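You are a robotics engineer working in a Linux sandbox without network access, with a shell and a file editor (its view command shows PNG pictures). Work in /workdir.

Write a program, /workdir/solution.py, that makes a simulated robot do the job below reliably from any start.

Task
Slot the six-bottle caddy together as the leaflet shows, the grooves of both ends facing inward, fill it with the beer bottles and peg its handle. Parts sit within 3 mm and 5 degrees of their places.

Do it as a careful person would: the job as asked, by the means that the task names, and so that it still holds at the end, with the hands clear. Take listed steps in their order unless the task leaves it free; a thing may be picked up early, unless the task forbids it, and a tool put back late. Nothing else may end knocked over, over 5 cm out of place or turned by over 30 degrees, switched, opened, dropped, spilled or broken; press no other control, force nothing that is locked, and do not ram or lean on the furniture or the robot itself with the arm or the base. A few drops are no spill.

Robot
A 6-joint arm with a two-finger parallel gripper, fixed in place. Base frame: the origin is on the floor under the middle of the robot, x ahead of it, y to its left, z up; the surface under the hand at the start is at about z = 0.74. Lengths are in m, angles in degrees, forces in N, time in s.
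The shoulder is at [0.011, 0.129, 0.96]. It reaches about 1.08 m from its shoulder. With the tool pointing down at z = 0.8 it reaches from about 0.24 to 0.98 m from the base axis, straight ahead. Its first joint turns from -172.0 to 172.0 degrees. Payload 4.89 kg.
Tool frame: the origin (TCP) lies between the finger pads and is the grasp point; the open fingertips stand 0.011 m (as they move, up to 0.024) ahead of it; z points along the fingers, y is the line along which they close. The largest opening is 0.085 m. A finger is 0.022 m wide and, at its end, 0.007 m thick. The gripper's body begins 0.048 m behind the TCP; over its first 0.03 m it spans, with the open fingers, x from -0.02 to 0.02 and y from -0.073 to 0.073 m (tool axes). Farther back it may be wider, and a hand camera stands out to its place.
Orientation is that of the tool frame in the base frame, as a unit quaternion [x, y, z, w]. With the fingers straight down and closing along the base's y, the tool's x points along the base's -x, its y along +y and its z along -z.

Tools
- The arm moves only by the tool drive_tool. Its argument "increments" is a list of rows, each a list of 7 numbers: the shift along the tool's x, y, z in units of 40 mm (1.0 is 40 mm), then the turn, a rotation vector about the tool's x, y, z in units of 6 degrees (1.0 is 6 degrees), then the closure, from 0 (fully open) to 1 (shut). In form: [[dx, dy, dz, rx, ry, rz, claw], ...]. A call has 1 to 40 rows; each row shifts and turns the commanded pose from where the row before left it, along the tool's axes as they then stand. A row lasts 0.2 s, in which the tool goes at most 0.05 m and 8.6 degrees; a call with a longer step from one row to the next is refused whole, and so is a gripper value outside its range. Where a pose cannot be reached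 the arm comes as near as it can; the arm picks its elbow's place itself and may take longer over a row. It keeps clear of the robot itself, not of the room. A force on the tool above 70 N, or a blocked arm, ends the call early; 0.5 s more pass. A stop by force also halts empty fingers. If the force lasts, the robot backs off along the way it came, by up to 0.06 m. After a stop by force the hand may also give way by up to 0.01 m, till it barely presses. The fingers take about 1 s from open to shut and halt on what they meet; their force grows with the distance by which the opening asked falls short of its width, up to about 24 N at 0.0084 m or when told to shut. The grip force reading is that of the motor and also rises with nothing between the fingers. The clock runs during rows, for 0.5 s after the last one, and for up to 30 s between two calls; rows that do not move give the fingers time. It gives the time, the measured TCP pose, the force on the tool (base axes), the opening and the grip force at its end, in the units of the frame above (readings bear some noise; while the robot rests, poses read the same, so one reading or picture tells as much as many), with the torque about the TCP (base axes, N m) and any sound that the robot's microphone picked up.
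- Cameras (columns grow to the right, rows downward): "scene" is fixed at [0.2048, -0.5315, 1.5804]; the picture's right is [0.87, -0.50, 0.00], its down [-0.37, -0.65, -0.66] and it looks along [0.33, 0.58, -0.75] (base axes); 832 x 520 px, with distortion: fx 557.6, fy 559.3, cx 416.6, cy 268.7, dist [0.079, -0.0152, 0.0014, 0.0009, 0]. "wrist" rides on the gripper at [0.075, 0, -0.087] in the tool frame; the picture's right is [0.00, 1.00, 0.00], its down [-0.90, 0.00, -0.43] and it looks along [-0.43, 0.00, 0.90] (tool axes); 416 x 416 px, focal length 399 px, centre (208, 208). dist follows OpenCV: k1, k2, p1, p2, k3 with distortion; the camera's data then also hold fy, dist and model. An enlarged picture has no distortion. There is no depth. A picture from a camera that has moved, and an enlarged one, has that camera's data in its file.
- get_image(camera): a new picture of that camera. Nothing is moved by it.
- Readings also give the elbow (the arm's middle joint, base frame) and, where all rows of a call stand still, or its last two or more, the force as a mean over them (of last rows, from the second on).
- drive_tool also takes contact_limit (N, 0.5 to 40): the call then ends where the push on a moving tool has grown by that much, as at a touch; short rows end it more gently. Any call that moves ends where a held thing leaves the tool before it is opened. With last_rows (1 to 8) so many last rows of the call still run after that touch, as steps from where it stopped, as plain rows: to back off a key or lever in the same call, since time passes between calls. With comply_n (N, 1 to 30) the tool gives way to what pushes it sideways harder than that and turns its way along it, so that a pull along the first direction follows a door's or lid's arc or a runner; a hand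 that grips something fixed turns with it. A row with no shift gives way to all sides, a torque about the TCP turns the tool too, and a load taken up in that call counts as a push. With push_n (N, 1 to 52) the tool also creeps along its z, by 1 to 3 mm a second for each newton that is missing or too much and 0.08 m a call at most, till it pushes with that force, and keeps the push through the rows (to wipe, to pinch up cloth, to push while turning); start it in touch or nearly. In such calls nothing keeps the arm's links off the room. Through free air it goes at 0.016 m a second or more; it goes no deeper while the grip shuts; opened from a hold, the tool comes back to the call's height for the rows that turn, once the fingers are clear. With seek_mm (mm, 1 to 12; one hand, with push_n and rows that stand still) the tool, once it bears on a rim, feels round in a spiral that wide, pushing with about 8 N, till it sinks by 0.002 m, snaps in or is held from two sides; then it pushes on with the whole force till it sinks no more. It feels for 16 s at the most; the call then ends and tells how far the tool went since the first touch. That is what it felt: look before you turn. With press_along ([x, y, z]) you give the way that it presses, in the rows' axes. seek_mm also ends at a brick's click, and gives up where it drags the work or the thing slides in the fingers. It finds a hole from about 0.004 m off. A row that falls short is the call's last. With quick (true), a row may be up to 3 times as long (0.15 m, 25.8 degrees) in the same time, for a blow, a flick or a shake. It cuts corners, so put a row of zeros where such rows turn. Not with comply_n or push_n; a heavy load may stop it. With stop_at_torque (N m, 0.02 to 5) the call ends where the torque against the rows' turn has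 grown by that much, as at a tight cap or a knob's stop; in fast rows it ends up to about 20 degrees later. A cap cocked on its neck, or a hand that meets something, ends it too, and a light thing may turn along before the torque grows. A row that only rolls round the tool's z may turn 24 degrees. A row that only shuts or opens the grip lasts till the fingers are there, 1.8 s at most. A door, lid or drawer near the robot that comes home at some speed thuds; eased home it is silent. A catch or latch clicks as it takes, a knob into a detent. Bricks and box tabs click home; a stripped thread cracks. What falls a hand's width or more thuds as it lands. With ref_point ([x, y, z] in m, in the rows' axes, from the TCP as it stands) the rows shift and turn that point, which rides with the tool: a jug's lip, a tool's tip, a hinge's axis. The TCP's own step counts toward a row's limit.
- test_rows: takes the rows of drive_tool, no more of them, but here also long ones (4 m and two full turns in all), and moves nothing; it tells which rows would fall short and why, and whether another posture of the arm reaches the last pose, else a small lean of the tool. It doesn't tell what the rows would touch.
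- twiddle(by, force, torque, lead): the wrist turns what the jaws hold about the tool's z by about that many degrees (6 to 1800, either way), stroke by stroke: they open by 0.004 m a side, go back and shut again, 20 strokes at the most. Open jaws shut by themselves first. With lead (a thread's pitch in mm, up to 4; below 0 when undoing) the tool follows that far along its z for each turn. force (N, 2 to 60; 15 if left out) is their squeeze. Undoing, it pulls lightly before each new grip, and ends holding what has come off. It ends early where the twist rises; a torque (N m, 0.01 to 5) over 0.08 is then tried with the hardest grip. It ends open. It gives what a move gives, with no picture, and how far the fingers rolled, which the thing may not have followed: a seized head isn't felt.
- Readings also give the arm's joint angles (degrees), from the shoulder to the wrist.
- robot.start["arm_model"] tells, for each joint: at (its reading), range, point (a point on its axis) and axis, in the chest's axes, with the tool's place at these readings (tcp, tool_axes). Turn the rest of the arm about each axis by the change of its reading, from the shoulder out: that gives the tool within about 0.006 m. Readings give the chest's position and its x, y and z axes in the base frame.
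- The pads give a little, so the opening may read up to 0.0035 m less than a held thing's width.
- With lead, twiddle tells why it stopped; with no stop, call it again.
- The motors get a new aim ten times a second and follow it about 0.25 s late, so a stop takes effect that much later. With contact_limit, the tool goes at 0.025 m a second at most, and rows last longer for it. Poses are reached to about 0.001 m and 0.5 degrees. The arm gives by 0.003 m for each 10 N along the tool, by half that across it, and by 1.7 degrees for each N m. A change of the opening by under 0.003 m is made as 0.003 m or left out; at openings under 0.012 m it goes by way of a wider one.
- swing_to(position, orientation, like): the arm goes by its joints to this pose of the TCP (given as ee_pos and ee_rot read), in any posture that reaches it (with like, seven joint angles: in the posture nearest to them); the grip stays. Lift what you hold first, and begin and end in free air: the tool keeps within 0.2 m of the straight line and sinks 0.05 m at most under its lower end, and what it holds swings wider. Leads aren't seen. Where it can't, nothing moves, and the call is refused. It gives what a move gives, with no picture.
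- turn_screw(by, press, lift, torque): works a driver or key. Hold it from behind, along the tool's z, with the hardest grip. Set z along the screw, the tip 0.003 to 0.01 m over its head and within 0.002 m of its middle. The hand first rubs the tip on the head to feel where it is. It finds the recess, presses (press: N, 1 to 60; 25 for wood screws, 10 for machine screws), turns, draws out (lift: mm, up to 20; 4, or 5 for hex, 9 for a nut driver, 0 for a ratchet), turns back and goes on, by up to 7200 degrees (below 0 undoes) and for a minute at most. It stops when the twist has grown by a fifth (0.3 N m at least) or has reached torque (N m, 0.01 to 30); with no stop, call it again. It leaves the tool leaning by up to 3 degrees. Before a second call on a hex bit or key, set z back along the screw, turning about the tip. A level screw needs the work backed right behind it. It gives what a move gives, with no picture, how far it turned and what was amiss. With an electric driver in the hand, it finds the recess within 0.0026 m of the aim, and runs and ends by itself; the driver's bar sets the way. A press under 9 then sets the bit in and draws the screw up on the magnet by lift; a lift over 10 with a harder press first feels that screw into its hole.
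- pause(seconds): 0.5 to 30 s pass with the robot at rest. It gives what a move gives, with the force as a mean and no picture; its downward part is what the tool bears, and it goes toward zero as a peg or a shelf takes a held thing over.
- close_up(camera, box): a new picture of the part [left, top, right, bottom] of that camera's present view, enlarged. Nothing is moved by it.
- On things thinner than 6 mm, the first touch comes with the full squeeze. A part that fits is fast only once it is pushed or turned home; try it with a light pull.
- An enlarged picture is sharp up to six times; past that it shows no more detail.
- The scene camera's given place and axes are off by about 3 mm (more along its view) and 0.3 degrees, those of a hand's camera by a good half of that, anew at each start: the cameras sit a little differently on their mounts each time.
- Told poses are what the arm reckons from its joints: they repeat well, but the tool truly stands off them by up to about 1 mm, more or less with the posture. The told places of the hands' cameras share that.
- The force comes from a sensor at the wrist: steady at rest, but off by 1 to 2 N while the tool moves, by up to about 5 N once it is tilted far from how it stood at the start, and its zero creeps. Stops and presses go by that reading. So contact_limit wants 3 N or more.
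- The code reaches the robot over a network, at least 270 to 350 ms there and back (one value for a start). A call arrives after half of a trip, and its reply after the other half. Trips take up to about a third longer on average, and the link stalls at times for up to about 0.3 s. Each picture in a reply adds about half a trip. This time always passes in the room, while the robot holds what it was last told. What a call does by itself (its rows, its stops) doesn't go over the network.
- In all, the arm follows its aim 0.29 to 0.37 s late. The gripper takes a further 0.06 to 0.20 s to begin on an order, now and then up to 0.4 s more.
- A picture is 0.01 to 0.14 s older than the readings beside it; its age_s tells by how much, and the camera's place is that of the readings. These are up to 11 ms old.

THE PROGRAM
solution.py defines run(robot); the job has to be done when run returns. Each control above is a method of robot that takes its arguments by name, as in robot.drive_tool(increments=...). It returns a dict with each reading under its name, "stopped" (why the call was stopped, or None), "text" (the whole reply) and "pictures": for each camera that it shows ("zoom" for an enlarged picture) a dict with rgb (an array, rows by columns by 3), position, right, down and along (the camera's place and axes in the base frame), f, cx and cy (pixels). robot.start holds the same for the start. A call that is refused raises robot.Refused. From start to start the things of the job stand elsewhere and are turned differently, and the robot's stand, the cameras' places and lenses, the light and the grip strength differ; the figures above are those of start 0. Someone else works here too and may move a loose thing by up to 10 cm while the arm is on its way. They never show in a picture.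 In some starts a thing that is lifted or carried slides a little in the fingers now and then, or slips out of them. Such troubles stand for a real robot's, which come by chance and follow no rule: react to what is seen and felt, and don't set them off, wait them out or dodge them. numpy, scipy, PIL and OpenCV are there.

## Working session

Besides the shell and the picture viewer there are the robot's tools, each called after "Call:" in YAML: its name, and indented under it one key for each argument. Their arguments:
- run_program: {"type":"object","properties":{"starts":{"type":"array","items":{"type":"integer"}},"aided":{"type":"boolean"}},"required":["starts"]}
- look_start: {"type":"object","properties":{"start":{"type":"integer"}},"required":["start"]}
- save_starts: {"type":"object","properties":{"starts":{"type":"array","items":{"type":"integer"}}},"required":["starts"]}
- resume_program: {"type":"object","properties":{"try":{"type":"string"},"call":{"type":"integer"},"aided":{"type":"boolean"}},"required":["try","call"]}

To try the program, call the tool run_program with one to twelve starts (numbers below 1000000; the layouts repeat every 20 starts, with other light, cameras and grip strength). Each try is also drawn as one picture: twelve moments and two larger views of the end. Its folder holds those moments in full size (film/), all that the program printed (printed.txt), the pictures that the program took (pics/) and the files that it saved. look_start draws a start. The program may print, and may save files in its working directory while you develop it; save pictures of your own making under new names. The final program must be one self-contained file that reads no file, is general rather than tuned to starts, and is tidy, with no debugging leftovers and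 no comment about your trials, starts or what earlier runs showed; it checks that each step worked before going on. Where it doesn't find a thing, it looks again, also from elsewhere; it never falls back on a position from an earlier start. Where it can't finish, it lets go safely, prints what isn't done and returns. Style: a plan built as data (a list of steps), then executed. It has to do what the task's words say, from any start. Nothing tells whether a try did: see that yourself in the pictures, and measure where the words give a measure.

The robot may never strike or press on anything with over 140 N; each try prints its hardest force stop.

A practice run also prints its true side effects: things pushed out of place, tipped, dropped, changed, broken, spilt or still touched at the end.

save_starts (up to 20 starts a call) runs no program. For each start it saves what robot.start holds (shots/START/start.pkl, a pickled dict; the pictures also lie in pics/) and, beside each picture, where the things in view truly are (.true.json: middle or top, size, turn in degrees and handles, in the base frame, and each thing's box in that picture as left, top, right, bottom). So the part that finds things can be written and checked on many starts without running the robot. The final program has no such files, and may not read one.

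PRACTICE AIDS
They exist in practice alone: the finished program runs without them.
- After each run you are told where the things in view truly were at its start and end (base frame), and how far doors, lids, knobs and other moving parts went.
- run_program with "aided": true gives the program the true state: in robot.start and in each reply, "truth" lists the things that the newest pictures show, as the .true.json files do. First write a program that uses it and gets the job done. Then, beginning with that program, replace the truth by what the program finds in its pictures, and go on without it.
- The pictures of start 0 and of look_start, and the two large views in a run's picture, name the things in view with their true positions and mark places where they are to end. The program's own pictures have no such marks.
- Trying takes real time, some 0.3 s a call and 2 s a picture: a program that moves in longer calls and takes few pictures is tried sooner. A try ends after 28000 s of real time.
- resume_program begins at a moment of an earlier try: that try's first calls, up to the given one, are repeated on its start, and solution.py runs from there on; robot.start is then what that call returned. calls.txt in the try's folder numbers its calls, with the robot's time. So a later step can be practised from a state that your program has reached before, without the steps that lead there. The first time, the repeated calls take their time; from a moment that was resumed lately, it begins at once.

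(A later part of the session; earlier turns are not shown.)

```bash
cd /workdir; df -h . | tail -1; ls; wc -l src/*.py; cat dev/build.sh; cat src/a_geometry.py src/b_shapes.py
```

```text
/dev/vda        252G  5.5G   76G   7% /
__pycache__
dev
pics
runs
shots
solution.py
src
src_030
src_031
src_034
src_035
src_036
src_old1
src_v1
start0
view
   73 src/a_geometry.py
  211 src/b_shapes.py
  317 src/c_vision.py
  156 src/d_arm.py
  106 src/e_room.py
  109 src/f_parts.py
  350 src/g1_site.py
  446 src/g2_job.py
   55 src/h_plan.py
 1823 total
#!/bin/bash
# usage: build.sh [last step] [run folder, step to resume]
cd /workdir; cat src/[a-h]*.py dev/debug.py $EXTRA > solution.py
echo "LAST=${1:-99}" >> solution.py
if [ -n "$2" ]; then echo "RESUME=('$2',$3)" >> solution.py; grep -E "^(STEP $3 |END)" runs/$2/log.txt | head -1; else echo "RESUME=None" >> solution.py; fi
python3 -m py_compile solution.py
"""Builds the six-bottle caddy, fills it and pegs its handle.

Lengths are in mm and angles in degrees; a pose is a 4 x 4 matrix.
"""
from copy import copy
from dataclasses import dataclass
from functools import lru_cache
from itertools import islice, product

import cv2
import numpy as np
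from numpy.linalg import inv as inverse
from scipy.spatial import ConvexHull
from scipy.spatial.transform import Rotation


# ---------------------------------------------------------------- poses

def pose(x=0.0, y=0.0, z=0.0, yaw=0.0):
    return motion([x, y, z, 0, 0, yaw])


def motion(v):
    """The pose of a shift v[:3] and a rotation vector v[3:]."""
    T = np.eye(4)
    T[:3, :3] = cv2.Rodrigues(np.radians(np.array(v[3:6], float)))[0]
    T[:3, 3] = v[:3]
    return T


def vector(T):
    return np.r_[T[:3, 3], Rotation.from_matrix(T[:3, :3]).as_rotvec(degrees=True)]


def apply(T, points):
    return np.asarray(points, float) @ T[:3, :3].T + T[:3, 3]


def shifted(T, shift):
    moved = T.copy()
    moved[:3, 3] += shift
    return moved


def along(T, x=0.0, y=0.0, z=0.0):
    """T shifted along its own axes."""
    return T @ pose(x, y, z)


def heading(T):
    return np.degrees(np.arctan2(T[1, 0], T[0, 0]))


def levelled(T):
    return pose(*T[:3, 3], heading(T))


def about_frame(frame, v):
    """The motion v, given in that frame, as one in the base frame."""
    return frame @ motion(v) @ inverse(frame)


def unit(v):
    return v / np.linalg.norm(v, axis=-1, keepdims=True)


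def first(pair):
    return pair[0]


UP = np.array([0.0, 0.0, 1.0])


# ---------------------------------------------------------------- shapes

ROUNDING = 1.2


class Shape:
    """Straight edges and round sections about z to look for, and convex solids that block and hide.

    An edge is its two end points and, on a box, the normals of its two faces scaled by their widths.
    """

    def __init__(self):
        self.edges, self.tubes, self.solids = [], [], []
        self.skin = np.zeros((0, 3))

    def line(self, *points):
        self.edges += [np.array([a, b, (0, 0, 0), (0, 0, 0)], float) for a, b in zip(points, points[1:])]
        return self

    def loop(self, *points):
        return self.line(*points, points[0])

    def rim(self, xs, ys, z):
        return self.loop((xs[0], ys[0], z), (xs[1], ys[0], z), (xs[1], ys[1], z), (xs[0], ys[1], z))

    def ring(self, radius, z, x=0.0, y=0.0):
        return self.loop(*(circle(radius * 1.005, z, 24) + [x, y, 0]))

    def solid(self, points):
        hull = ConvexHull(points)
        self.solids.append(np.unique(hull.equations.round(6), axis=0))
        sides = hull.points[np.concatenate([hull.simplices[:, pair] for pair in ([0, 1], [1, 2], [2, 0])])]
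        skin = np.concatenate([self.skin, hull.points, spaced(sides, 7.0)[0]])
        self.skin = skin[np.unique(np.floor(skin / 6), axis=0, return_index=True)[1]]
        return self

    def block(self, xs, ys, zs):
        return self.solid(list(product(xs, ys, zs)))

    def box(self, xs, ys, zs):
        """A block with its twelve edges."""
        spans = np.array([xs, ys, zs], float)
        sizes = np.diff(spans)[:, 0]
        for (run, a, b), i, j in product(((0, 1, 2), (1, 2, 0), (2, 0, 1)), (0, 1), (0, 1)):
            edge = np.zeros((4, 3))
            edge[:2, run], edge[:2, a], edge[:2, b] = spans[run], spans[a, i], spans[b, j]
            edge[2, a], edge[3, b] = (2 * i - 1) * sizes[b], (2 * j - 1) * sizes[a]
            self.edges.append(edge)
        return self.block(xs, ys, zs)

    def tube(self, low, high, outlined=True):
        """A round section between two (radius, z) pairs."""
        if outlined:
            self.tubes.append((low, high))
        return self.solid(np.concatenate([circle(*low, 12), circle(*high, 12)]))

    def add(self, other, T):
        self.edges += [np.r_[apply(T, edge[:2]), edge[2:] @ T[:3, :3].T] for edge in other.edges]
        self.solids += [planes @ inverse(T) for planes in other.solids]
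        self.skin = np.concatenate([self.skin, apply(T, other.skin)])
        return self

    def outline(self, spacing, eye):
        """Points, with tangents, along the edges and the round sections' outlines as seen from eye.

        A box's edges are rounded; those that lie within its outline count only between two well-seen faces.
        """
        edges = np.reshape(self.edges, (-1, 4, 3))
        plain = ~edges[:, 2].any(1)
        ends, faces = edges[~plain, :2], edges[~plain, 2:]
        widths = np.einsum("efk,ek->ef", faces, unit(eye - ends.mean(1)))
        outer = widths.prod(1) < 0
        shares = np.where(outer[:, None], np.abs(widths / np.linalg.norm(faces, axis=2))[:, ::-1], 1)
        inset = ROUNDING * np.einsum("ef,efk->ek", 1 - unit(shares), unit(faces))
        edges = [*edges[plain, :2], *(ends - inset[:, None])[outer | (widths.min(1) > 9)]]
        for low, high in self.tubes:
            slope = (high[0] - low[0]) / (high[1] - low[1])
            share = (low[0] + slope * (eye[2] - low[1])) / max(np.hypot(*eye[:2]), 1e-6)
            if abs(share) < 0.9:
                for a in np.arctan2(eye[1], eye[0]) + np.arccos(share) * np.array([-1, 1]):
                    edges.append(np.array([(r * np.cos(a), r * np.sin(a), z) for r, z in (low, high)]))
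        return spaced(np.array(edges), spacing)


def spaced(edges, spacing):
    """Points along the edges, their tangents, and how many points share the edge of each."""
    spans = edges[:, 1] - edges[:, 0]
    counts = np.maximum(1, (np.linalg.norm(spans, axis=1) / spacing).astype(int))
    index = np.repeat(np.arange(len(edges)), counts)
    share = (np.arange(len(index)) - np.repeat(np.cumsum(counts) - counts, counts) + 0.5) / counts[index]
    return edges[index, 0] + share[:, None] * spans[index], unit(spans)[index], counts[index]


def circle(radius, z, count):
    turn = np.arange(count) * 2 * np.pi / count
    return np.column_stack([radius * np.cos(turn), radius * np.sin(turn), np.full(count, z)])


def about(half, middle=0.0):
    return middle - half, middle + half


TABLE_Z, FLOOR_Z, TRAY_Z, SLAT_RISE = 740.0, 758.0, 760.0, 19.0
END_X, GROOVE_Y, NOTCH_X, PEG_X = 102.3, 65.75, 33.6, 116.3
TENON, SHOULDER, HOLE_Z, END_TOP = 15.0, 90.0, 178.0, 203.0
HANDLE_HALF, HANDLE_HEIGHT = 130.3, 19.6


def floor_shape():
    """Origin: the middle of the top face; x runs from end to end."""
    shape = Shape().rim(about(123.1), about(85), 0).block(about(123), about(85), (-18, 0))
    for x in (-END_X, END_X):
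        shape.rim(about(6.2, x), about(45.3), 0)
    return shape.rim(about(93.5), about(4.85), 0)


def end_shape():
    """Origin: where the tenon meets the board; the grooves face +x."""
    shape, t = Shape(), 5.8
    half = [(56, SHOULDER), (25, 165.7), (25, 191.8), (14.8, END_TOP)]
    profile = half + [(-y, z) for y, z in half[::-1]]
    for x in (-t, t):
        shape.line(*[(x, y, z) for y, z in profile])
        shape.loop(*[(x, y * 8.05, HOLE_Z + z * 10.7) for y, z in ((-1, -1), (1, -1), (1, 1), (-1, 1))])
    for side in (-1, 1):
        near, far = side * (GROOVE_Y - 3.55), side * (GROOVE_Y + 3.55)
        top = [(-t, side * 56), (-t, side * 79), (t, side * 79), (t, far), (0.5, far), (0.5, near), (t, near),
               (t, side * 56)]
        shape.line(*[(x, y, SHOULDER) for x, y in top])
        for x, y in top[1:4] + top[6:7]:
            shape.line((x, y, 0), (x, y, SHOULDER))
        shape.line((-t, side * 14.8, END_TOP), (t, side * 14.8, END_TOP))
    shape.block(about(t), about(79), (0, SHOULDER)).block(about(t), about(45), (-TENON, 0))
    shape.solid([(x, y, z) for x in (-t, t) for y, z in profile[:2] + profile[-2:]])
    return shape.solid([(x, y, z) for x in (-t, t) for y, z in profile[1:-1]])


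def slat_shape():
    """Origin: the middle of the top edge; its rounding shows as a line just short of each end."""
    shape = Shape().box(about(100.4), about(2.85), (-28, 0))
    for x in about(99.5):
        shape.line((x, -2.2, 0), (x, 2.2, 0))
    return shape


def divider_shape(half, height, notches, mouth):
    """Origin: the middle of the top edge; the notches, at those x, are 30 deep and open at z = mouth."""
    shape, ys = Shape().box(about(half), about(4.35), (-height, 0)), about(4.35)
    for x in (side for notch in notches for side in about(5.3, notch)):
        shape.line((x, ys[0], -30), (x, ys[0], mouth), (x, ys[1], mouth), (x, ys[1], -30))
    return shape


def handle_shape():
    """Origin: the middle of the top face."""
    shape = Shape().box(about(HANDLE_HALF), about(7.3), (-HANDLE_HEIGHT, 0))
    return shape.ring(4.05, 0, -PEG_X).ring(4.05, 0, PEG_X)


def bottle_shape():
    """Origin: the middle of the cap's top."""
    shape = Shape().ring(12.9, 0).ring(26.5, -163.5).tube((14.6, -6), (12.8, 0), False)
    profile = [(26.4, -166), (26.4, -85), (23.4, -67), (15.2, -48), (13.2, -33), (11.5, -6)]
    for low, high in zip(profile, profile[1:]):
        shape.tube(low, high)
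    return shape


def peg_shape():
    """Origin: the middle of the head's top."""
    shape = Shape().ring(5.1, 0).tube((6.5, -1.5), (5.1, 0), False)
    return shape.tube((6.5, -28), (6.5, -1.5)).tube((3.5, -43.5), (3.5, -28))


FLOOR, END, SLAT = floor_shape(), end_shape(), slat_shape()
HANDLE, BOTTLE, PEG = handle_shape(), bottle_shape(), peg_shape()
LONG_DIVIDER, SHORT_DIVIDER = divider_shape(92.7, 66, about(NOTCH_X), 0), divider_shape(61.1, 60, [0], -60)
TRAY = Shape().box(about(154), about(144), (TABLE_Z - TRAY_Z, 0))
TABLE = Shape().block((330, 1500), about(1200), (-40, 0))


def fingertip(opening):
    """How far the fingertips stand ahead of the TCP."""
    return float(np.interp(opening, [0, 15, 30, 45, 60, 85], [24, 23.8, 22.8, 21, 18.2, 11]))


@lru_cache(maxsize=None)
def fingers(opening, margin=0.0):
    """The fingers and their links in the tool frame."""
    shape, gap, tip = Shape(), opening / 2 - margin / 2, fingertip(opening) + margin
    wide, back = np.interp(opening, [10, 40, 85], [64, 68, 69]), np.interp(opening, [10, 40, 85], [-64, -72, -87])
    finger = [(gap, tip), (gap + 7.5 + margin, tip), (gap + 13 + margin, tip - 14), (gap + 13 + margin, tip - 40),
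              (gap, tip - 40)]
    inner = [(gap, tip - 37), (gap + 17, tip - 37), (gap + 17, tip - 48), (20, -80), (6, -80), (6, -58)]
    outer = [(gap + 15, tip - 37), (gap + 33, tip - 41), (gap + 34, tip - 47), (wide, back + 3), (wide, back - 7),
             (30, -95), (gap + 10, tip - 50)]
    for side, (half, profile) in product((-1, 1), ((11, finger), (19.5, inner), (14, outer))):
        shape.solid([(x, side * y, z) for x in about(half + margin) for y, z in profile])
    return shape


def palm_shape():
    """The gripper's body with its camera, in the tool frame."""
    shape = Shape().block(about(20), about(42), (-85, -48)).tube((40, -200), (40, -76), False)
    shape.block((-59, -35), about(22), (-122, -78)).block((30, 85), about(7), (-130, -98))
    return shape.block((58, 103), about(15), (-118, -73))


PALM = palm_shape()
```

```bash
cd /workdir; cat src/c_vision.py src/d_arm.py
```

```text
# ---------------------------------------------------------------- pictures

class View:
    """One picture with the pose that the robot tells for its camera."""

    def __init__(self, picture):
        self.rgb = np.asarray(picture["rgb"])
        self.f, self.centre = picture["f"], np.array([picture["cx"], picture["cy"]])
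        axes = np.column_stack([picture[k] for k in ("right", "down", "along")])
        self.told = np.eye(4)
        self.told[:3, :3] = Rotation.from_matrix(axes).as_matrix()
        self.told[:3, 3] = np.array(picture["position"]) * 1000
        self.camera, self.tool, self.subject, self.blockers = self.told, None, None, []
        self.size = np.array(self.rgb.shape[1::-1])
        self.tone = cv2.GaussianBlur(np.sqrt(self.rgb.astype(np.float32) + 8), (0, 0), 0.7)
        self.layers = [self.tone]

    def since(self, earlier):
        """This view without the edges that an earlier picture of the same place has too."""
        view = copy(self)
        view.layers = [self.tone] + ([self.tone - earlier.tone] if earlier else [])
        return view

    def pixels(self, local):
        return self.centre + self.f * local[..., :2] / np.maximum(local[..., 2:], 1.0)

    def project(self, points):
        return self.pixels(apply(inverse(self.camera), points))

    def inside(self, pixels, margin=4):
        return np.all((pixels > margin) & (pixels < self.size - margin), axis=-1)

    def sample(self, pixels, image=None):
        """The picture's values on a 2-d grid of pixels."""
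        grid = (pixels - 0.5).astype(np.float32)
        return cv2.remap(self.tone if image is None else image, grid[..., 0], grid[..., 1],
                         cv2.INTER_LINEAR, borderMode=cv2.BORDER_REPLICATE)


def hidden(points, eye, bodies, margin):
    """Which points lie behind one of the bodies, (shape, pose) pairs, seen from eye, by more than the margin."""
    result = np.zeros(len(points), bool)
    for shape, T in bodies:
        inv = inverse(T)
        start, ray = apply(inv, points), apply(inv, eye) - apply(inv, points)
        for planes in shape.solids:
            depth = start @ planes[:, :3].T + planes[:, 3] + margin
            rate = ray @ planes[:, :3].T
            cut = -depth / np.where(np.abs(rate) < 1e-9, 1e-9, rate)
            enter = np.where(rate < 0, cut, 0).max(1)
            leave = np.where(rate >= 0, cut, 1).min(1)
            result |= np.maximum(enter, 0) < np.minimum(leave, 1)
    return result


def visible_edges(view, shape, T, blockers, spacing=5):
    """The edge points that the view shows, with their pixels, pixel normals, mm per pixel, weights and tangents."""
    local = inverse(view.camera) @ T
    scale = max(np.linalg.norm(local[:3, 3]), 150.0) / view.f
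    points, tangents, counts = shape.outline(spacing * scale, inverse(local)[:3, 3])
    seen = apply(local, points)
    pixels = view.pixels(seen)
    along = view.pixels(apply(local, points + tangents)) - pixels
    scales = seen[:, 2] / view.f
    weights = 0.5 / np.sqrt(np.maximum(counts, 3)) / ((0.12 + 3e-4 * seen[:, 2]) ** 2 + (0.35 * scales) ** 2)
    keep = view.inside(pixels) & (seen[:, 2] > 20) & (np.linalg.norm(along, axis=1) * scales > 0.25)
    for bodies, margin in (([(shape, T)], 1.1), ([*blockers, *view.blockers], 0.2)):
        keep[keep] = ~hidden(apply(T, points[keep]), view.camera[:3, 3], bodies, margin)
    normals = unit(along[keep])[:, ::-1] * [-1, 1]
    return points[keep], pixels[keep], normals, scales[keep], weights[keep], tangents[keep]


def find_edges(view, pixels, normals, reach):
    """The offset along each normal of the likeliest picture edge within reach, and its strength."""
    step = max(0.5, reach.max() / 40)
    count = int(np.ceil((reach.max() + 2) / step))
    offsets = np.arange(-count, count + 1) * step
    tangents = np.column_stack([normals[:, 1], -normals[:, 0]])
    line = pixels[:, None] + offsets[None, :, None] * normals[:, None]
    profiles = np.mean([[view.sample(line + s * tangents[:, None], layer) for layer in view.layers]
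                        for s in (-3, -1.5, 0, 1.5, 3)], axis=0)
    slope = np.linalg.norm(profiles[:, :, 2:] - profiles[:, :, :-2], axis=3).min(0) / (2 * step)
    left, mid, right = slope[:, :-2], slope[:, 1:-1], slope[:, 2:]
    offsets = offsets[2:-2]
    near = np.exp(-1.5 * (offsets / reach[:, None]) ** 2) * (np.abs(offsets) <= reach[:, None])
    score = np.where((mid >= left) & (mid > right), np.sqrt(mid) * near, 0)
    rows, best = np.arange(len(pixels)), score.argmax(1)
    a, b, c = left[rows, best], mid[rows, best], right[rows, best]
    fine = np.clip(0.5 * (a - c) / np.minimum(a - 2 * b + c, -1e-6), -0.5, 0.5)
    return offsets[best] + fine * step, np.where(score[rows, best] > 0, b, 0)


@dataclass
class Fit:
    """Fitted values and how sure they are; for each sighting, the edge points in view and those that agree."""
    values: np.ndarray
    spread: np.ndarray
    shown: np.ndarray
    agreed: np.ndarray
    pose: np.ndarray = None

    def support(self, which=slice(None)):
        return self.agreed[which].sum() / (self.shown[which].sum() + 3)

    def merit(self):
        return self.agreed.sum() * self.support()


def adjust(sightings, blockers, sigmas, reaches):
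    """Finds the values that lay model edges on picture edges.

    A sighting is (view, shape, place); place(values) is the shape's pose as that view sees it.
    sigmas tell how far each value may be from zero, reaches how far (mm) each round looks.
    """
    sigmas = np.array(sigmas, float)
    free = np.flatnonzero(sigmas > 0)
    values, spread = np.zeros(len(sigmas)), sigmas.copy()
    for reach in reaches:
        found = []
        for k, (view, shape, place) in enumerate(sightings):
            fellows = [(s, at(values)) for v, s, at in sightings if v.rgb is view.rgb and at is not place]
            points, pixels, normals, scales, weights, _ = visible_edges(view, shape, place(values), [*blockers, *fellows])
            if len(points):
                offsets, strength = find_edges(view, pixels, normals, np.maximum(reach / scales, 1.5))
                goal = (pixels * normals).sum(1) + offsets
                found.append((view, place, points, normals, goal, scales, weights, strength, np.full(len(goal), k)))
        if not found:
            return Fit(values, spread, np.zeros(len(sightings)), np.zeros(len(sightings)))

        def misses(v):
            return np.concatenate([((view.project(apply(place(v), points)) * normals).sum(1) - goal) * scales
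                                   for view, place, points, normals, goal, scales, *_ in found])

        scales, weights, strength, owner = (np.concatenate([f[k] for f in found]) for k in (5, 6, 7, 8))
        trust = np.clip((strength - 0.04) / 0.2, 0, 1)
        noise = np.hypot(0.15, 0.35 * scales)
        miss = misses(values)
        slopes = np.column_stack([(misses(values + 0.01 * np.eye(len(values))[k]) - miss) / 0.01 for k in free])
        change = np.zeros(len(free))
        for width in (1.0, 0.6, 0.4, 0.3, 0.3, 0.3):
            rest = miss + slopes @ change
            weight = weights * trust / (1 + (rest / np.maximum(width * reach, noise)) ** 2) ** 2
            normal = slopes.T @ (slopes * weight[:, None]) + np.diag(sigmas[free] ** -2)
            change = -np.linalg.solve(normal, slopes.T @ (weight * miss) + values[free] / sigmas[free] ** 2)
        values[free] += change
    spread[free] = np.sqrt(np.diag(np.linalg.inv(normal)))
    agree = (np.abs(miss + slopes @ change) < np.hypot(0.5, 0.8 * scales)) * np.clip(2 * trust, 0, 1)
    return Fit(values, spread, *(np.bincount(owner, w, len(sightings)) for w in (np.ones(len(owner)), agree)))


NEAR, WIDE = (3.5, 2.5, 1.5, 1, 0.8), (8, 5, 3, 2, 1.2, 0.8)
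FLAT = (6, 6, 0.5, 0, 0, 3)


def fit_pose(views, shape, guess, sigmas, blockers=(), reaches=NEAR, pivot=None):
    """The pose near guess at which the shape matches the views; sigmas are in the pivot's axes, or in level ones."""
    def place(values):
        return about_frame(levelled(guess) if pivot is None else pivot, values) @ guess

    fit = adjust([(view, shape, place) for view in views], blockers, sigmas, reaches)
    fit.pose = place(fit.values)
    return fit


def evidence(views, shape, T, blockers):
    """The share of the shape's edges that the views show plainly, along that one of its axes that has the least."""
    shown, plain = np.zeros(3), np.zeros(3)
    for view in views:
        points, pixels, normals, scales, _, tangents = visible_edges(view, shape, T, blockers)
        if len(points):
            offsets, strength = find_edges(view, pixels, normals, np.maximum(1.2 / scales, 1.5))
            near = np.abs(offsets * scales) < np.hypot(0.7, scales)
            axes = np.abs(tangents).argmax(1)
            shown += np.bincount(axes, minlength=3)
            plain += np.bincount(axes, near * np.clip((strength - 0.1) / 0.15, 0, 1), 3)
    return (plain / (shown + 1))[shown >= min(np.median(shown), 20)].min()


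def edge_directions(layers, blur):
    """How strongly and in which direction edges run that all layers have, as doubled-angle vectors."""
    slopes = np.array([[cv2.Sobel(layer, -1, k, 1 - k, scale=0.125) for k in (0, 1)] for layer in layers])
    (xx, xy), (_, yy) = np.einsum("aijk,bijk->abij", slopes[0], slopes[0])
    energy = (slopes ** 2).sum((1, 4)).min(0)
    weight = energy / (energy + 0.06) / (xx + yy + 1e-6)
    return cv2.GaussianBlur(np.dstack([(yy - xx) * weight, -2 * xy * weight]), (0, 0), blur)


def apart(shape, poses, distance, count):
    """The first few of the poses that lie well apart."""
    chosen = []
    for T in poses:
        if all(travel(shape, T, other) > distance for other in chosen):
            chosen.append(T)
        if len(chosen) == count:
            break
    return chosen


def scour(views, shape, guess, spans, sigmas, blockers=(), pivot=None):
    """Fits of the shape at the likeliest poses within those spans of guess, which are taken like the sigmas."""
    pivot, rng, models = levelled(guess) if pivot is None else pivot, np.random.default_rng(0), []
    for view in views:
        points, _, _, scales, _, tangents = visible_edges(view, shape, guess, blockers, 8)
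        if len(points):
            field = edge_directions(view.layers, 1.1 / scales.mean())
            models.append((view, np.stack([points, points + tangents]), field))
    tries = np.zeros((1, 6))
    for share in (1, 0.15, 0.05):
        jitter = rng.uniform(-share, share, (6000, 6)) * spans
        tries = np.r_[tries, np.clip(rng.choice(tries, len(jitter)) + jitter, -np.array(spans), spans)]
        turns, moves = Rotation.from_rotvec(np.radians(tries[:, 3:])), np.tile(np.eye(4), (len(tries), 1, 1))
        moves[:, :3, :3], moves[:, :3, 3] = turns.as_matrix(), turns.apply(tries[:, :3])
        poses, scores = pivot @ moves @ inverse(pivot) @ guess, np.zeros(len(tries))
        for view, points, field in models:
            local = inverse(view.camera) @ poses
            here, ahead = view.pixels(points[:, None] @ local[:, :3, :3].transpose(0, 2, 1) + local[:, None, :3, 3])
            angle = 2 * np.arctan2(*np.moveaxis(ahead - here, 2, 0))
            scores += (view.sample(here, field) * np.dstack([np.cos(angle), np.sin(angle)])).sum((1, 2))
        order = np.argsort(-scores)[:150]
        tries = tries[order]
    return [fit_pose(views, shape, T, sigmas, blockers, NEAR[1:], pivot) for T in apart(shape, poses[order], 2, 4)]


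def likeliest(*arguments):
    return max(scour(*arguments), key=Fit.merit)


def edge_field(view, xs, ys, z, cell):
    """The edge directions on the level z, on a grid."""
    fine = [(v[:, None] + np.array([-1, 1]) * cell / 4).ravel().astype(np.float32) for v in (xs, ys)]
    to_camera = inverse(view.camera).astype(np.float32)
    pixels = view.pixels(fine[0][:, None, None] * to_camera[:3, 0] + fine[1][None, :, None] * to_camera[:3, 1]
                         + z * to_camera[:3, 2] + to_camera[:3, 3])
    field = edge_directions([view.sample(pixels, layer) for layer in view.layers], 1.2) * view.inside(pixels)[..., None]
    return cv2.resize(field, (len(ys), len(xs)), interpolation=cv2.INTER_AREA)


def search(views, shape, stances, xs, ys, cell, count, possible=None):
    """The poses, out of the stances moved anywhere within xs and ys, at which the views best show the shape."""
    pad = int(max(np.abs(apply(T, shape.skin)[:, :2]).max() for T in stances) / cell) + 2
    grid = [np.arange(low - pad * cell, high + (pad + 1) * cell, cell) for low, high in (xs, ys)]
    rows, columns = (len(g) - 2 * pad for g in grid)
    middle = np.array([np.mean(xs), np.mean(ys), 0])
    fields, found = {}, []
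    for stance in stances:
        score, T = np.zeros((rows, columns), np.float32), shifted(stance, middle)
        for view in views:
            eye = view.camera[:3, 3]
            points, tangents, _ = shape.outline(2.5 * cell, apply(inverse(T), eye))
            chosen = np.linspace(0, len(points) - 1, min(len(points), 160)).astype(int)
            points, tangents = apply(T, points[chosen]), tangents[chosen] @ T[:3, :3].T
            keep = ~hidden(points, eye, [(shape, T)], 1.1)
            for point, tangent in zip(points[keep], tangents[keep]):
                level = round(point[2] / cell) * cell
                if (view, level) not in fields:
                    fields[view, level] = cv2.split(edge_field(view, *grid, level, cell))
                slant = (point - eye) / (point[2] - eye[2])
                i, j = np.clip(np.round((point - middle + slant * (level - point[2]))[:2] / cell).astype(int) + pad,
                               0, 2 * pad)
                angle = 2 * np.arctan2(*(tangent - slant * tangent[2])[1::-1])
                for field, share in zip(fields[view, level], (np.cos(angle), np.sin(angle))):
                    cv2.scaleAdd(field[i:i + rows, j:j + columns], share, score, score)
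        peaks = np.argwhere(score == cv2.dilate(score, np.ones((7, 7))))
        for i, j in peaks[np.argsort(-score[tuple(peaks.T)])[:count]]:
            found.append((score[i, j], shifted(stance, [grid[0][i + pad], grid[1][j + pad], 0])))
    poses = (T for _, T in sorted(found, key=first, reverse=True)[:40 * count] if not possible or possible(T))
    return apart(shape, poses, 4 * cell, count)


def travel(shape, A, B):
    """The farthest that any point of the shape lies apart between two poses."""
    return np.linalg.norm(apply(A, shape.skin) - apply(B, shape.skin), axis=1).max()


def spot(views, shape, stances, xs, ys, cell, blockers=(), count=4, possible=None):
    """Fits of the shape at the likeliest places within xs and ys, the best first."""
    fits = []
    for T in search(views, shape, stances, xs, ys, cell, count, possible):
        finer = [pose(yaw=turn) @ shifted(T, -T[:3, 3] * [1, 1, 0]) for turn in range(-3, 4)]
        T, = search(views, shape, finer, about(3 * cell, T[0, 3]), about(3 * cell, T[1, 3]), 2, 1)
        fits.append(fit_pose(views, shape, T, (6, 6, 3, 0, 0, 3), blockers))
        fits[-1].pose[2, 3] = T[2, 3]
    return sorted(fits, key=Fit.merit, reverse=True)


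def reddish(view, distance):
    """The pixels of narrow things, about that far away, that are more wine-red than what surrounds them."""
    red = cv2.GaussianBlur(np.log(view.tone) @ np.float32([1.4, -2.4, 1]), (0, 0), 0.5 * view.f / distance)
    wide, narrow = (cv2.getStructuringElement(cv2.MORPH_ELLIPSE, (int(mm * view.f / distance) | 1,) * 2) for mm in (22, 4))
    return cv2.morphologyEx(np.uint8(cv2.morphologyEx(red, cv2.MORPH_TOPHAT, wide) > 0.05), cv2.MORPH_OPEN, narrow)


def rays(view, pixels):
    return unit(np.c_[(pixels - view.centre) / view.f, np.ones(len(pixels))]) @ view.camera[:3, :3].T


def overlap(view, mask, shape, T):
    """How well the shape at T and the mask's pixels round it cover each other, from 0 to 1."""
    eye, outline = view.camera[:3, 3], view.project(apply(T, shape.skin))
    margin = 0.3 * np.ptp(outline, axis=0).max()
    pixels = np.mgrid[0:1:40j, 0:1:40j].reshape(2, -1).T * (np.ptp(outline, axis=0) + 2 * margin) + outline.min(0) - margin
    covered = hidden(eye + 2000 * rays(view, pixels), eye, [(shape, T)], 0)
    marked = (view.sample(pixels[None], mask)[0] > 0) & view.inside(pixels)
    return (covered & marked).sum() / (covered | marked).sum()


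def spot_reddish(view, shape, stances, possible):
    """The possible poses, out of the stances moved anywhere, of a small reddish shape; the likeliest first."""
    eye, found = view.camera[:3, 3], []
    distance = (stances[0][2, 3] - eye[2]) / view.camera[2, 2]
    mask, middles = reddish(view, distance), [apply(T, shape.skin).mean(0) for T in stances]
    _, _, stats, centres = cv2.connectedComponentsWithStats(mask)
    areas = stats[:, cv2.CC_STAT_AREA] * (distance / view.f) ** 2
    for ray in rays(view, centres + 0.5)[(areas > 70) & (areas < 900)]:
        poses = (shifted(T, eye + ray * (middle[2] - eye[2]) / ray[2] - middle) for T, middle in zip(stances, middles))
        found += sorted(((overlap(view, mask, shape, T), T) for T in poses if possible(T)), key=first)[-1:]
    return [T for score, T in sorted(found, key=first, reverse=True) if score > 0.45]
# ---------------------------------------------------------------- the arm

DOWN = np.diag([-1.0, 1.0, -1.0, 1.0])
MOUNT = np.array([[0, -0.9027, -0.4303, 75.0], [1, 0, 0, 0], [0, -0.4303, 0.9027, -87.4], [0, 0, 0, 1]])
BASE = np.array([60.0, 0.0, 960.0])
UPPER_ARM, FOREARM, WRIST_SIDE, WRIST_STEP, HAND_LENGTH = 425.0, 392.0, 134.0, 99.8, 242.0
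LINK_RADIUS, FULL_OPENING, SENSOR_BACK = 55.0, 85.0, 142.0


def tool_pose(position, yaw=0.0, lean=0.0):
    """Fingers down, closing along the yawed y, the camera at -x; a lean above zero points them away from it."""
    return pose(*position, yaw) @ DOWN @ motion([0, 0, 0, 0, -lean, 0])


def wrist_axes(position, pointing):
    """The wrist's place from the base, the axis of the shoulder and that of the middle wrist joint."""
    wrist = position - HAND_LENGTH * pointing - BASE
    swing = np.arctan2(wrist[1], wrist[0]) - np.arcsin(min(1.0, WRIST_SIDE / np.hypot(*wrist[:2])))
    across = np.array([-np.sin(swing), np.cos(swing), 0])
    return wrist, across, unit(np.cross(pointing, across))


def roll(T):
    """The last joint's angle."""
    middle = wrist_axes(T[:3, 3], T[:3, 2])[2]
    return np.degrees(np.arctan2(middle @ T[:3, 1], -middle @ T[:3, 0]))


def rolled(position, pointing, angle):
    """The tool pose with the last joint at that angle."""
    T, x = pose(*position), -wrist_axes(position, pointing)[2]
    T[:3, :3] = np.column_stack([x, np.cross(pointing, x), pointing])
    return T @ pose(yaw=angle)


def skeleton(T):
    """The corners of the arm from the shoulder to the hand; None where the pose is out of easy reach."""
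    wrist, across, middle = wrist_axes(T[:3, 3], T[:3, 2])
    tip, ahead = wrist - WRIST_STEP * middle, np.cross(across, UP)
    span = np.hypot(tip @ ahead, tip[2])
    if not 230 < span < 806 or tip @ ahead < 90 or abs(roll(T)) > 168 or abs(across @ T[:3, 2]) > 0.9:
        return None
    rise = np.arctan2(tip[2], tip @ ahead) + np.arccos((UPPER_ARM ** 2 + span ** 2 - FOREARM ** 2) / (2 * UPPER_ARM * span))
    elbow, side = UPPER_ARM * (np.cos(rise) * ahead + np.sin(rise) * UP), WRIST_SIDE * across
    return BASE + np.array([side, elbow + side, elbow, tip - side, tip, wrist, wrist + 60 * T[:3, 2]])


def robot_bodies(T, opening):
    """The whole robot as it hides things from a camera that stands apart."""
    links, corners = Shape(), skeleton(T)
    if corners is not None:
        ball = unit(np.array([way for way in product((-1, 0, 1), repeat=3) if any(way)]))
        for a, b, radius in zip(corners, corners[1:], (60, 60, 48, 48, 46, 44)):
            hull = ConvexHull(np.concatenate([a + radius * ball, b + radius * ball]))
            links.solids.append(np.unique(hull.equations.round(6), axis=0))
    return [(fingers(round(opening), 2.0), T), (PALM, T), (links, np.eye(4))]


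def between(A, B, step=40.0, turn=7.0):
    """Evenly spaced poses after A up to B."""
    change = vector(inverse(A) @ B)
    count = max(1, int(np.ceil(max(np.linalg.norm(change[:3]) / step, np.linalg.norm(change[3:]) / turn))))
    return [A @ motion(change * k / count) for k in range(1, count + 1)]


def arc(A, B):
    """Poses after A up to B that swing round the base and keep the last joint within its range."""
    def state(T):
        out = T[:3, 3] - BASE
        return np.r_[np.hypot(*out[:2]), np.arctan2(out[1], out[0]), out[2], roll(T), T[:3, 2]]

    a, b = state(A), state(B)
    count = int(np.linalg.norm((b - a) / [30, 30 / a[0], 30, 6, 0.1, 0.1, 0.1])) + 1
    states = (a + (b - a) * k / count for k in range(1, count))
    return [rolled(BASE + [s[0] * np.cos(s[1]), s[0] * np.sin(s[1]), s[2]], unit(s[4:]), s[3]) for s in states] + [B]


class Arm:
    """Moves the tool and takes pictures; poses are in the frame in which the hand camera is placed."""

    def __init__(self, robot):
        self.robot, self.reply = robot, {}
        self.pose, self.offset = np.eye(4), np.zeros(3)
        self.hand_fix, self.scene_fix = np.eye(4), np.eye(4)
        self.asked = FULL_OPENING
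        self.scene = robot.start["pictures"]["scene"]
        self.note(robot.start)
        self.hand_view(robot.start["pictures"]["wrist"], 1.0)

    def note(self, reply):
        self.pose = self.pose.copy()
        if list(reply["ee_rot"]) != list(self.reply.get("ee_rot", ())):
            self.pose[:3, :3] = Rotation.from_quat(reply["ee_rot"]).as_matrix()
        self.pose[:3, 3] = np.array(reply["ee_pos"]) * 1000 + self.offset
        self.force = np.array(reply["contact_force"])
        self.torque = reply["wrist_torque"] + np.cross(self.pose[:3, 2] * SENSOR_BACK / 1000, self.force)
        self.width, self.reply = reply["width"] * 1000, reply

    def drive(self, path, **options):
        """Runs the tool through the poses of path, one row each; tells why it stopped early, if it did."""
        claw = float(np.clip(1 - self.asked / FULL_OPENING, 0, 1))
        rows = [[*map(float, vector(inverse(a) @ b) / [40, 40, 40, 6, 6, 6]), claw]
                for a, b in zip([self.pose] + path, path)]
        for k in range(0, len(rows), 40):
            self.note(self.robot.drive_tool(increments=rows[k:k + 40], **options))
            if self.reply["stopped"]:
                break
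        return self.reply["stopped"]

    def move(self, target, step=10.0, **options):
        return self.drive(between(self.pose, target, step, step / 4), **options)

    def shift(self, offset, step=10.0, **options):
        return self.move(shifted(self.pose, offset), step, **options)

    def pads(self):
        """The level frame between the pads, about whose y a held part can turn."""
        return levelled(along(self.pose, z=14))

    def grip(self, opening):
        self.asked = opening
        self.drive([self.pose])

    def hand_view(self, picture, gain=0.2):
        view = View(picture)
        view.camera, view.tool = view.told @ self.hand_fix, view.told @ inverse(MOUNT)
        view.blockers = [(fingers(round(self.width), 2.0), view.tool)]
        self.offset += gain * (view.tool[:3, 3] - np.array(self.reply["ee_pos"]) * 1000 - self.offset)
        self.pose = view.tool
        return view

    def zoom(self, camera, pixels, size, least):
        """An enlarged picture of the box round the pixels, in a picture of that size."""
        low, high = pixels.min(0), pixels.max(0)
        sides = np.clip((high - low) * 1.1, least, size).astype(int)
        corner = np.clip((low + high - sides) / 2, 0, size - sides).astype(int)
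        return self.robot.close_up(camera=camera, box=[*map(int, corner), *map(int, corner + sides)])["pictures"]["zoom"]

    def look(self, points=None, least=110):
        """A picture from the hand camera, enlarged round the points if there are any."""
        if points is None:
            return self.hand_view(self.robot.get_image(camera="wrist")["pictures"]["wrist"])
        local = apply(inverse(self.pose @ MOUNT @ self.hand_fix), points)
        pixels = np.clip(208 + 399.2 * local[:, :2] / np.maximum(local[:, 2:], 1), 0, 416)
        return self.hand_view(self.zoom("wrist", pixels, np.array([416, 416]), least))

    def look_from_afar(self, points):
        """An enlarged picture of the points from the scene camera."""
        whole = View(self.scene)
        whole.camera = self.scene_fix @ whole.told
        view = View(self.zoom("scene", whole.project(points), whole.size, 80))
        view.camera, view.blockers = self.scene_fix @ view.told, robot_bodies(self.pose, self.width)
        view.subject = points
        return view
```

```bash
cd /workdir; cat src/e_room.py src/f_parts.py
```

```text
# ---------------------------------------------------------------- routes

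CRUISE_Z = 1010.0


@dataclass(eq=False)
class Thing:
    shape: Shape
    pose: np.ndarray
    kind: object = None
    home: tuple = None       # its tray and its place there
    base: object = None      # the tray or the caddy's floor that it now sits on
    seat: np.ndarray = None  # its place on the floor, once it is built in


class Room:
    """What stands where, and ways for the hand through it; a load is a thing with its pose in the tool frame."""

    def __init__(self):
        self.things = [Thing(TABLE, pose(z=TABLE_Z))]

    def add(self, *fields):
        self.things.append(Thing(*fields))
        return self.things[-1]

    def bodies(self, *but):
        return [(thing.shape, thing.pose) for thing in self.things if thing not in but]

    def gap(self, points, *but):
        """How far the points stay from everything; below zero within something."""
        return min((apply(inverse(T), points) @ planes[:, :3].T + planes[:, 3]).max(1).min()
                   for shape, T in self.bodies(*but) for planes in shape.solids)

    def gaps(self, poses, opening, load=None, but=(), most=40.0):
        """For each tool pose, how far robot and load stay from everything; below zero in touch or out of reach."""
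        skin = np.concatenate([PALM.skin, fingers(round(opening)).skin]
                              + ([apply(load[1], load[0].shape.skin)] if load else []))
        bodies = [(shape, inverse(T), apply(T, shape.skin))
                  for shape, T in self.bodies(*but, *(load or ())[:1])]
        lows, highs = (np.array([pick(points, axis=0) for _, _, points in bodies]) for pick in (np.min, np.max))
        result = np.full(len(poses), most)
        for k, T in enumerate(poses):
            corners = skeleton(T)
            if corners is None:
                result[k] = -1000
                continue
            links = spaced(np.stack([corners[2:-1], corners[3:]], 1), 30.0)[0]
            for points, radius in ((apply(T, skin), 0), (links, LINK_RADIUS)):
                reach = most + radius
                for b in np.flatnonzero(np.all((lows < points.max(0) + reach) & (highs > points.min(0) - reach), 1)):
                    near = points[np.all((points > lows[b] - reach) & (points < highs[b] + reach), 1)]
                    local = apply(bodies[b][1], near).T
                    for planes in bodies[b][0].solids if len(near) else ():
                        result[k] = min(result[k], (planes[:, :3] @ local + planes[:, 3:]).max(0).min() - radius)
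        return result

    def route(self, start, goal, opening, load=None):
        """Rows from start to goal, high above the table where the reach allows, and slower close to things."""
        ends = self.gaps([start, goal], opening, load)
        if ends[1] < 0:
            return None
        for stops in self.detours(start, goal, load):
            path = [start]
            for stop in stops + [goal]:
                path += arc(path[-1], stop) if travel(PALM, path[-1], stop) > 0.01 else []
            if any(skeleton(T) is None for T in path[1:]):
                continue
            gaps = self.gaps(path, opening, load)
            aside = np.array([[np.hypot(*(T - end)[:2, 3]) + abs(roll(T) - roll(end)) for end in (start, goal)]
                              for T in path])
            if np.all(gaps >= np.minimum(15, (np.minimum(ends - 1, 1.5) + 0.3 * aside).min(1))):
                steps = np.clip(np.minimum(gaps[:-1], gaps[1:]), 8, 40)
                return [T for a, b, step in zip(path, path[1:], steps) for T in between(a, b, step, step / 5)] + [goal]
        return None

    def detours(self, start, goal, load):
        """Lists of stops between start and goal, the plainest first."""
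        if travel(PALM, start, goal) < 100:
            yield []
        skin = np.concatenate([fingers(0).skin] + ([apply(load[1], load[0].shape.skin)] if load else []))
        hang = max(T[2, 3] - apply(T, skin)[:, 2].min() for T in (start, goal))
        lowest = max(start[2, 3], goal[2, 3])
        heights = [*np.arange(CRUISE_Z + hang, lowest, -30), lowest]
        for height, inward in product(heights, (0, 100, 200)):
            up, down = (raised(T, height) for T in (start, goal))
            yield [up, drawn_in(up, height, inward), drawn_in(down, height, inward), down]


def raised(T, height):
    """T lifted toward that height as far as the arm reaches."""
    for z in np.arange(height, T[2, 3], -10):
        if skeleton(lifted := shifted(T, UP * (z - T[2, 3]))) is not None:
            return lifted
    return T


def drawn_in(T, height, least):
    """T at that height, drawn toward the base by least or as much more as the arm needs."""
    inward = unit((BASE - T[:3, 3]) * [1, 1, 0])
    for way in range(least, 400, 10):
        moved = rolled(T[:3, 3] + inward * way + UP * (height - T[2, 3]), T[:3, 2], roll(T))
        if skeleton(moved) is not None:
            return moved
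    return T


# ---------------------------------------------------------------- the parts

UPRIGHT, LYING, ON_FACE = np.eye(4), motion([0, 0, 0, 0, 90, 0]), motion([0, 0, 0, 90, 0, 0])
ROUND, LEANS = tuple(range(0, 360, 30)), (0, -15, 15, -28, 28)


@dataclass(eq=False)
class Kind:
    """How one kind of part is handled."""
    name: str
    shape: Shape
    widths: tuple            # between pads that close along its x, y or z
    margin: float            # by which the fingers are wider as they come and go
    grips: list              # tool poses in the part's frame, the best first
    tips: np.ndarray         # its leading corners
    turns: tuple = (0, 180)  # turns about z that leave the part the same
    lift: float = 16         # takes it clear of its tray
    push: float = 5          # seats it, in N
    slack: float = 10        # by which it may seem short of its seat and yet be past every edge
    fallen: tuple = (UPRIGHT,)
    heavy: bool = False      # it would swing in the fingers if it were lifted lying
    side_holds: list = ()    # grips for shifting it where it lies awkwardly

    def width(self, grip):
        return self.widths[np.abs(grip[:3, 1]).argmax()]

    def opening(self, grip):
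        return self.width(grip) + (self.margin if abs(grip[2, 1]) < 0.7 else 8)

    def turned(self, T):
        return [T @ pose(yaw=turn) for turn in self.turns]

    def is_round(self):
        return self.turns is ROUND

    def rests(self):
        """The poses, with its middle over the origin, in which a stray part can rest and still be taken."""
        step = 15 if self.shape is PEG else 5
        poses = [pose(yaw=a) @ T for T in self.fallen for a in range(0, 360 // len(self.turns) if T is UPRIGHT else 360, step)]
        skins = (apply(T, self.shape.skin) for T in poses)
        return [shifted(T, -np.r_[skin.mean(0)[:2], skin[:, 2].min()]) for T, skin in zip(poses, skins)]

    def way_out(self, T):
        """The poses that take the part clear from T; a heavy one that lies is first stood on its foot."""
        poses, lying = [T], T[2, 2] < 0.9
        if lying and self.heavy:
            foot = pose(*apply(T, self.tips).mean(0)[:2], apply(T, self.shape.skin)[:, 2].min())
            turn = unit(np.cross(T[:3, 2], UP)) * np.degrees(np.arccos(T[2, 2]))
            poses = [about_frame(foot, [0, 0, 0, *turn * share]) @ T for share in np.linspace(0, 1, 24)]
        return poses[1:] + between(poses[-1], shifted(poses[-1], (UP if lying else T[:3, 2]) * self.lift), 4)


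def grips(x, depth, leans, yaws=(0,), beyond=0):
    """Tool poses with the fingertips that deep below the part's origin, or so far beyond."""
    return [along(tool_pose([x, 0, -depth], yaw, lean), z=beyond - fingertip(10)) for lean in leans for yaw in yaws]


def corner_grips(x, z, width, yaws=(0,)):
    """Tool poses that take a lying part there with the pads' lowest corners; they lean the other way once it is upright."""
    return [pose(yaw=yaw) @ along(tool_pose([x, 0, z], 0, lean), x=11, z=-fingertip(width))
            for lean in (45, 55, 35, 65) for yaw in yaws]


def corners(xs, ys, z):
    return np.array(list(product(xs, ys, [z])), float)


def board(name, shape, thickness, height, margin, grips, half, **handling):
    """A kind of board; where it lies on a face it can be held by its long edges."""
    holds = [inverse(ON_FACE) @ tool_pose([x, height / 2, 1.5 - thickness / 2 + fingertip(height)], yaw)
             for x in (0, -20, 20) for yaw in (0, 180)]
    return Kind(name, shape, (0, thickness, height), margin, grips, corners(about(half), [0], -height),
                fallen=(ON_FACE, UPRIGHT), side_holds=holds, **handling)


ENDS = Kind("end", END, (12, 50, 0), 22,
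            grips(0, 42 - END_TOP, (*LEANS, -40, 40), (90, -90)) + corner_grips(4.5, HOLE_Z, 50, (0, 180)),
            corners([0], about(45), -TENON), (0,), 26, 10, 7.5, (LYING, inverse(LYING)), heavy=True)
MAPLE, RED = (board(name, SLAT, 6, 28, 16, grips(-28, 15, LEANS), 100) for name in ("maple slat", "red slat"))
LONG = board("long divider", LONG_DIVIDER, 9, 66, 12, grips(15, 24, LEANS) + grips(15, 11, LEANS[:3]), 93, push=8, slack=4)
SHORT = board("short divider", SHORT_DIVIDER, 9, 60, 9, grips(20, 12, (-25,)) + grips(-20, 12, (25,)), 40)
BOTTLES = Kind("bottle", BOTTLE, (26.5, 26.5, 0), 21.5, grips(0, 22, LEANS) + grips(0, 5, (45, -45, 60, -60), beyond=12),
               corners([0], [0], -166), ROUND, 14, 8, fallen=(UPRIGHT, LYING), heavy=True)
HANDLES = Kind("handle", HANDLE, (0, 14.6, 0), 11.4, grips(-22, 15, (25, 12, 0)) + grips(-22, 15, (0, -15), (180,)),
               corners([HANDLE_HALF], [0], -HANDLE_HEIGHT / 2), lift=20)
PEGS = Kind("peg", PEG, (13, 13, 0), 15, grips(0, 10, (0,)) + corner_grips(5, -7, 10),
            corners([0], [0], -43.5), ROUND, 26, 12, 7.5, (UPRIGHT, LYING),
            side_holds=[along(tool_pose([5, 0, -22], 0, lean), x=-11, z=-fingertip(10)) @ pose(yaw=turn)
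                        for lean in (92, 105, 120) for turn in (0, 180)])
END_HOLDS = grips(45, 12, LEANS[:3])  # on a short divider that the long one leans on
SECOND_HOLDS = grips(HANDLE_HALF - 65, 15, (0, -15, 15), (180,)) + grips(HANDLE_HALF - 65, 15, (15, 0))

# What each tray holds, in the frame of the middle of its top.
BOARD_TRAY = ([(MAPLE, pose(41, y, SLAT_RISE)) for y in range(-102, 69, 34)]
              + [(LONG, pose(-138, 0, 57, 90)), (SHORT, pose(-94, -73, 51, 90)), (SHORT, pose(-94, 73, 51, 90)),
                 (ENDS, pose(59, 118, 0, -90))])
BOTTLE_TRAY = ([(BOTTLES, pose(x, y, 160)) for y in (18, -58) for x in (-101, -1, 99)]
               + [(PEGS, pose(x, 78, 28)) for x in (-51, 49)]
               + [(HANDLES, pose(-1, 121, 29)), (ENDS, pose(59, -126, 0, 90))])


def assembly(members):
    """One shape out of (shape, pose) pairs."""
    whole = Shape()
    for shape, T in members:
        whole.add(shape, T)
    return whole
```

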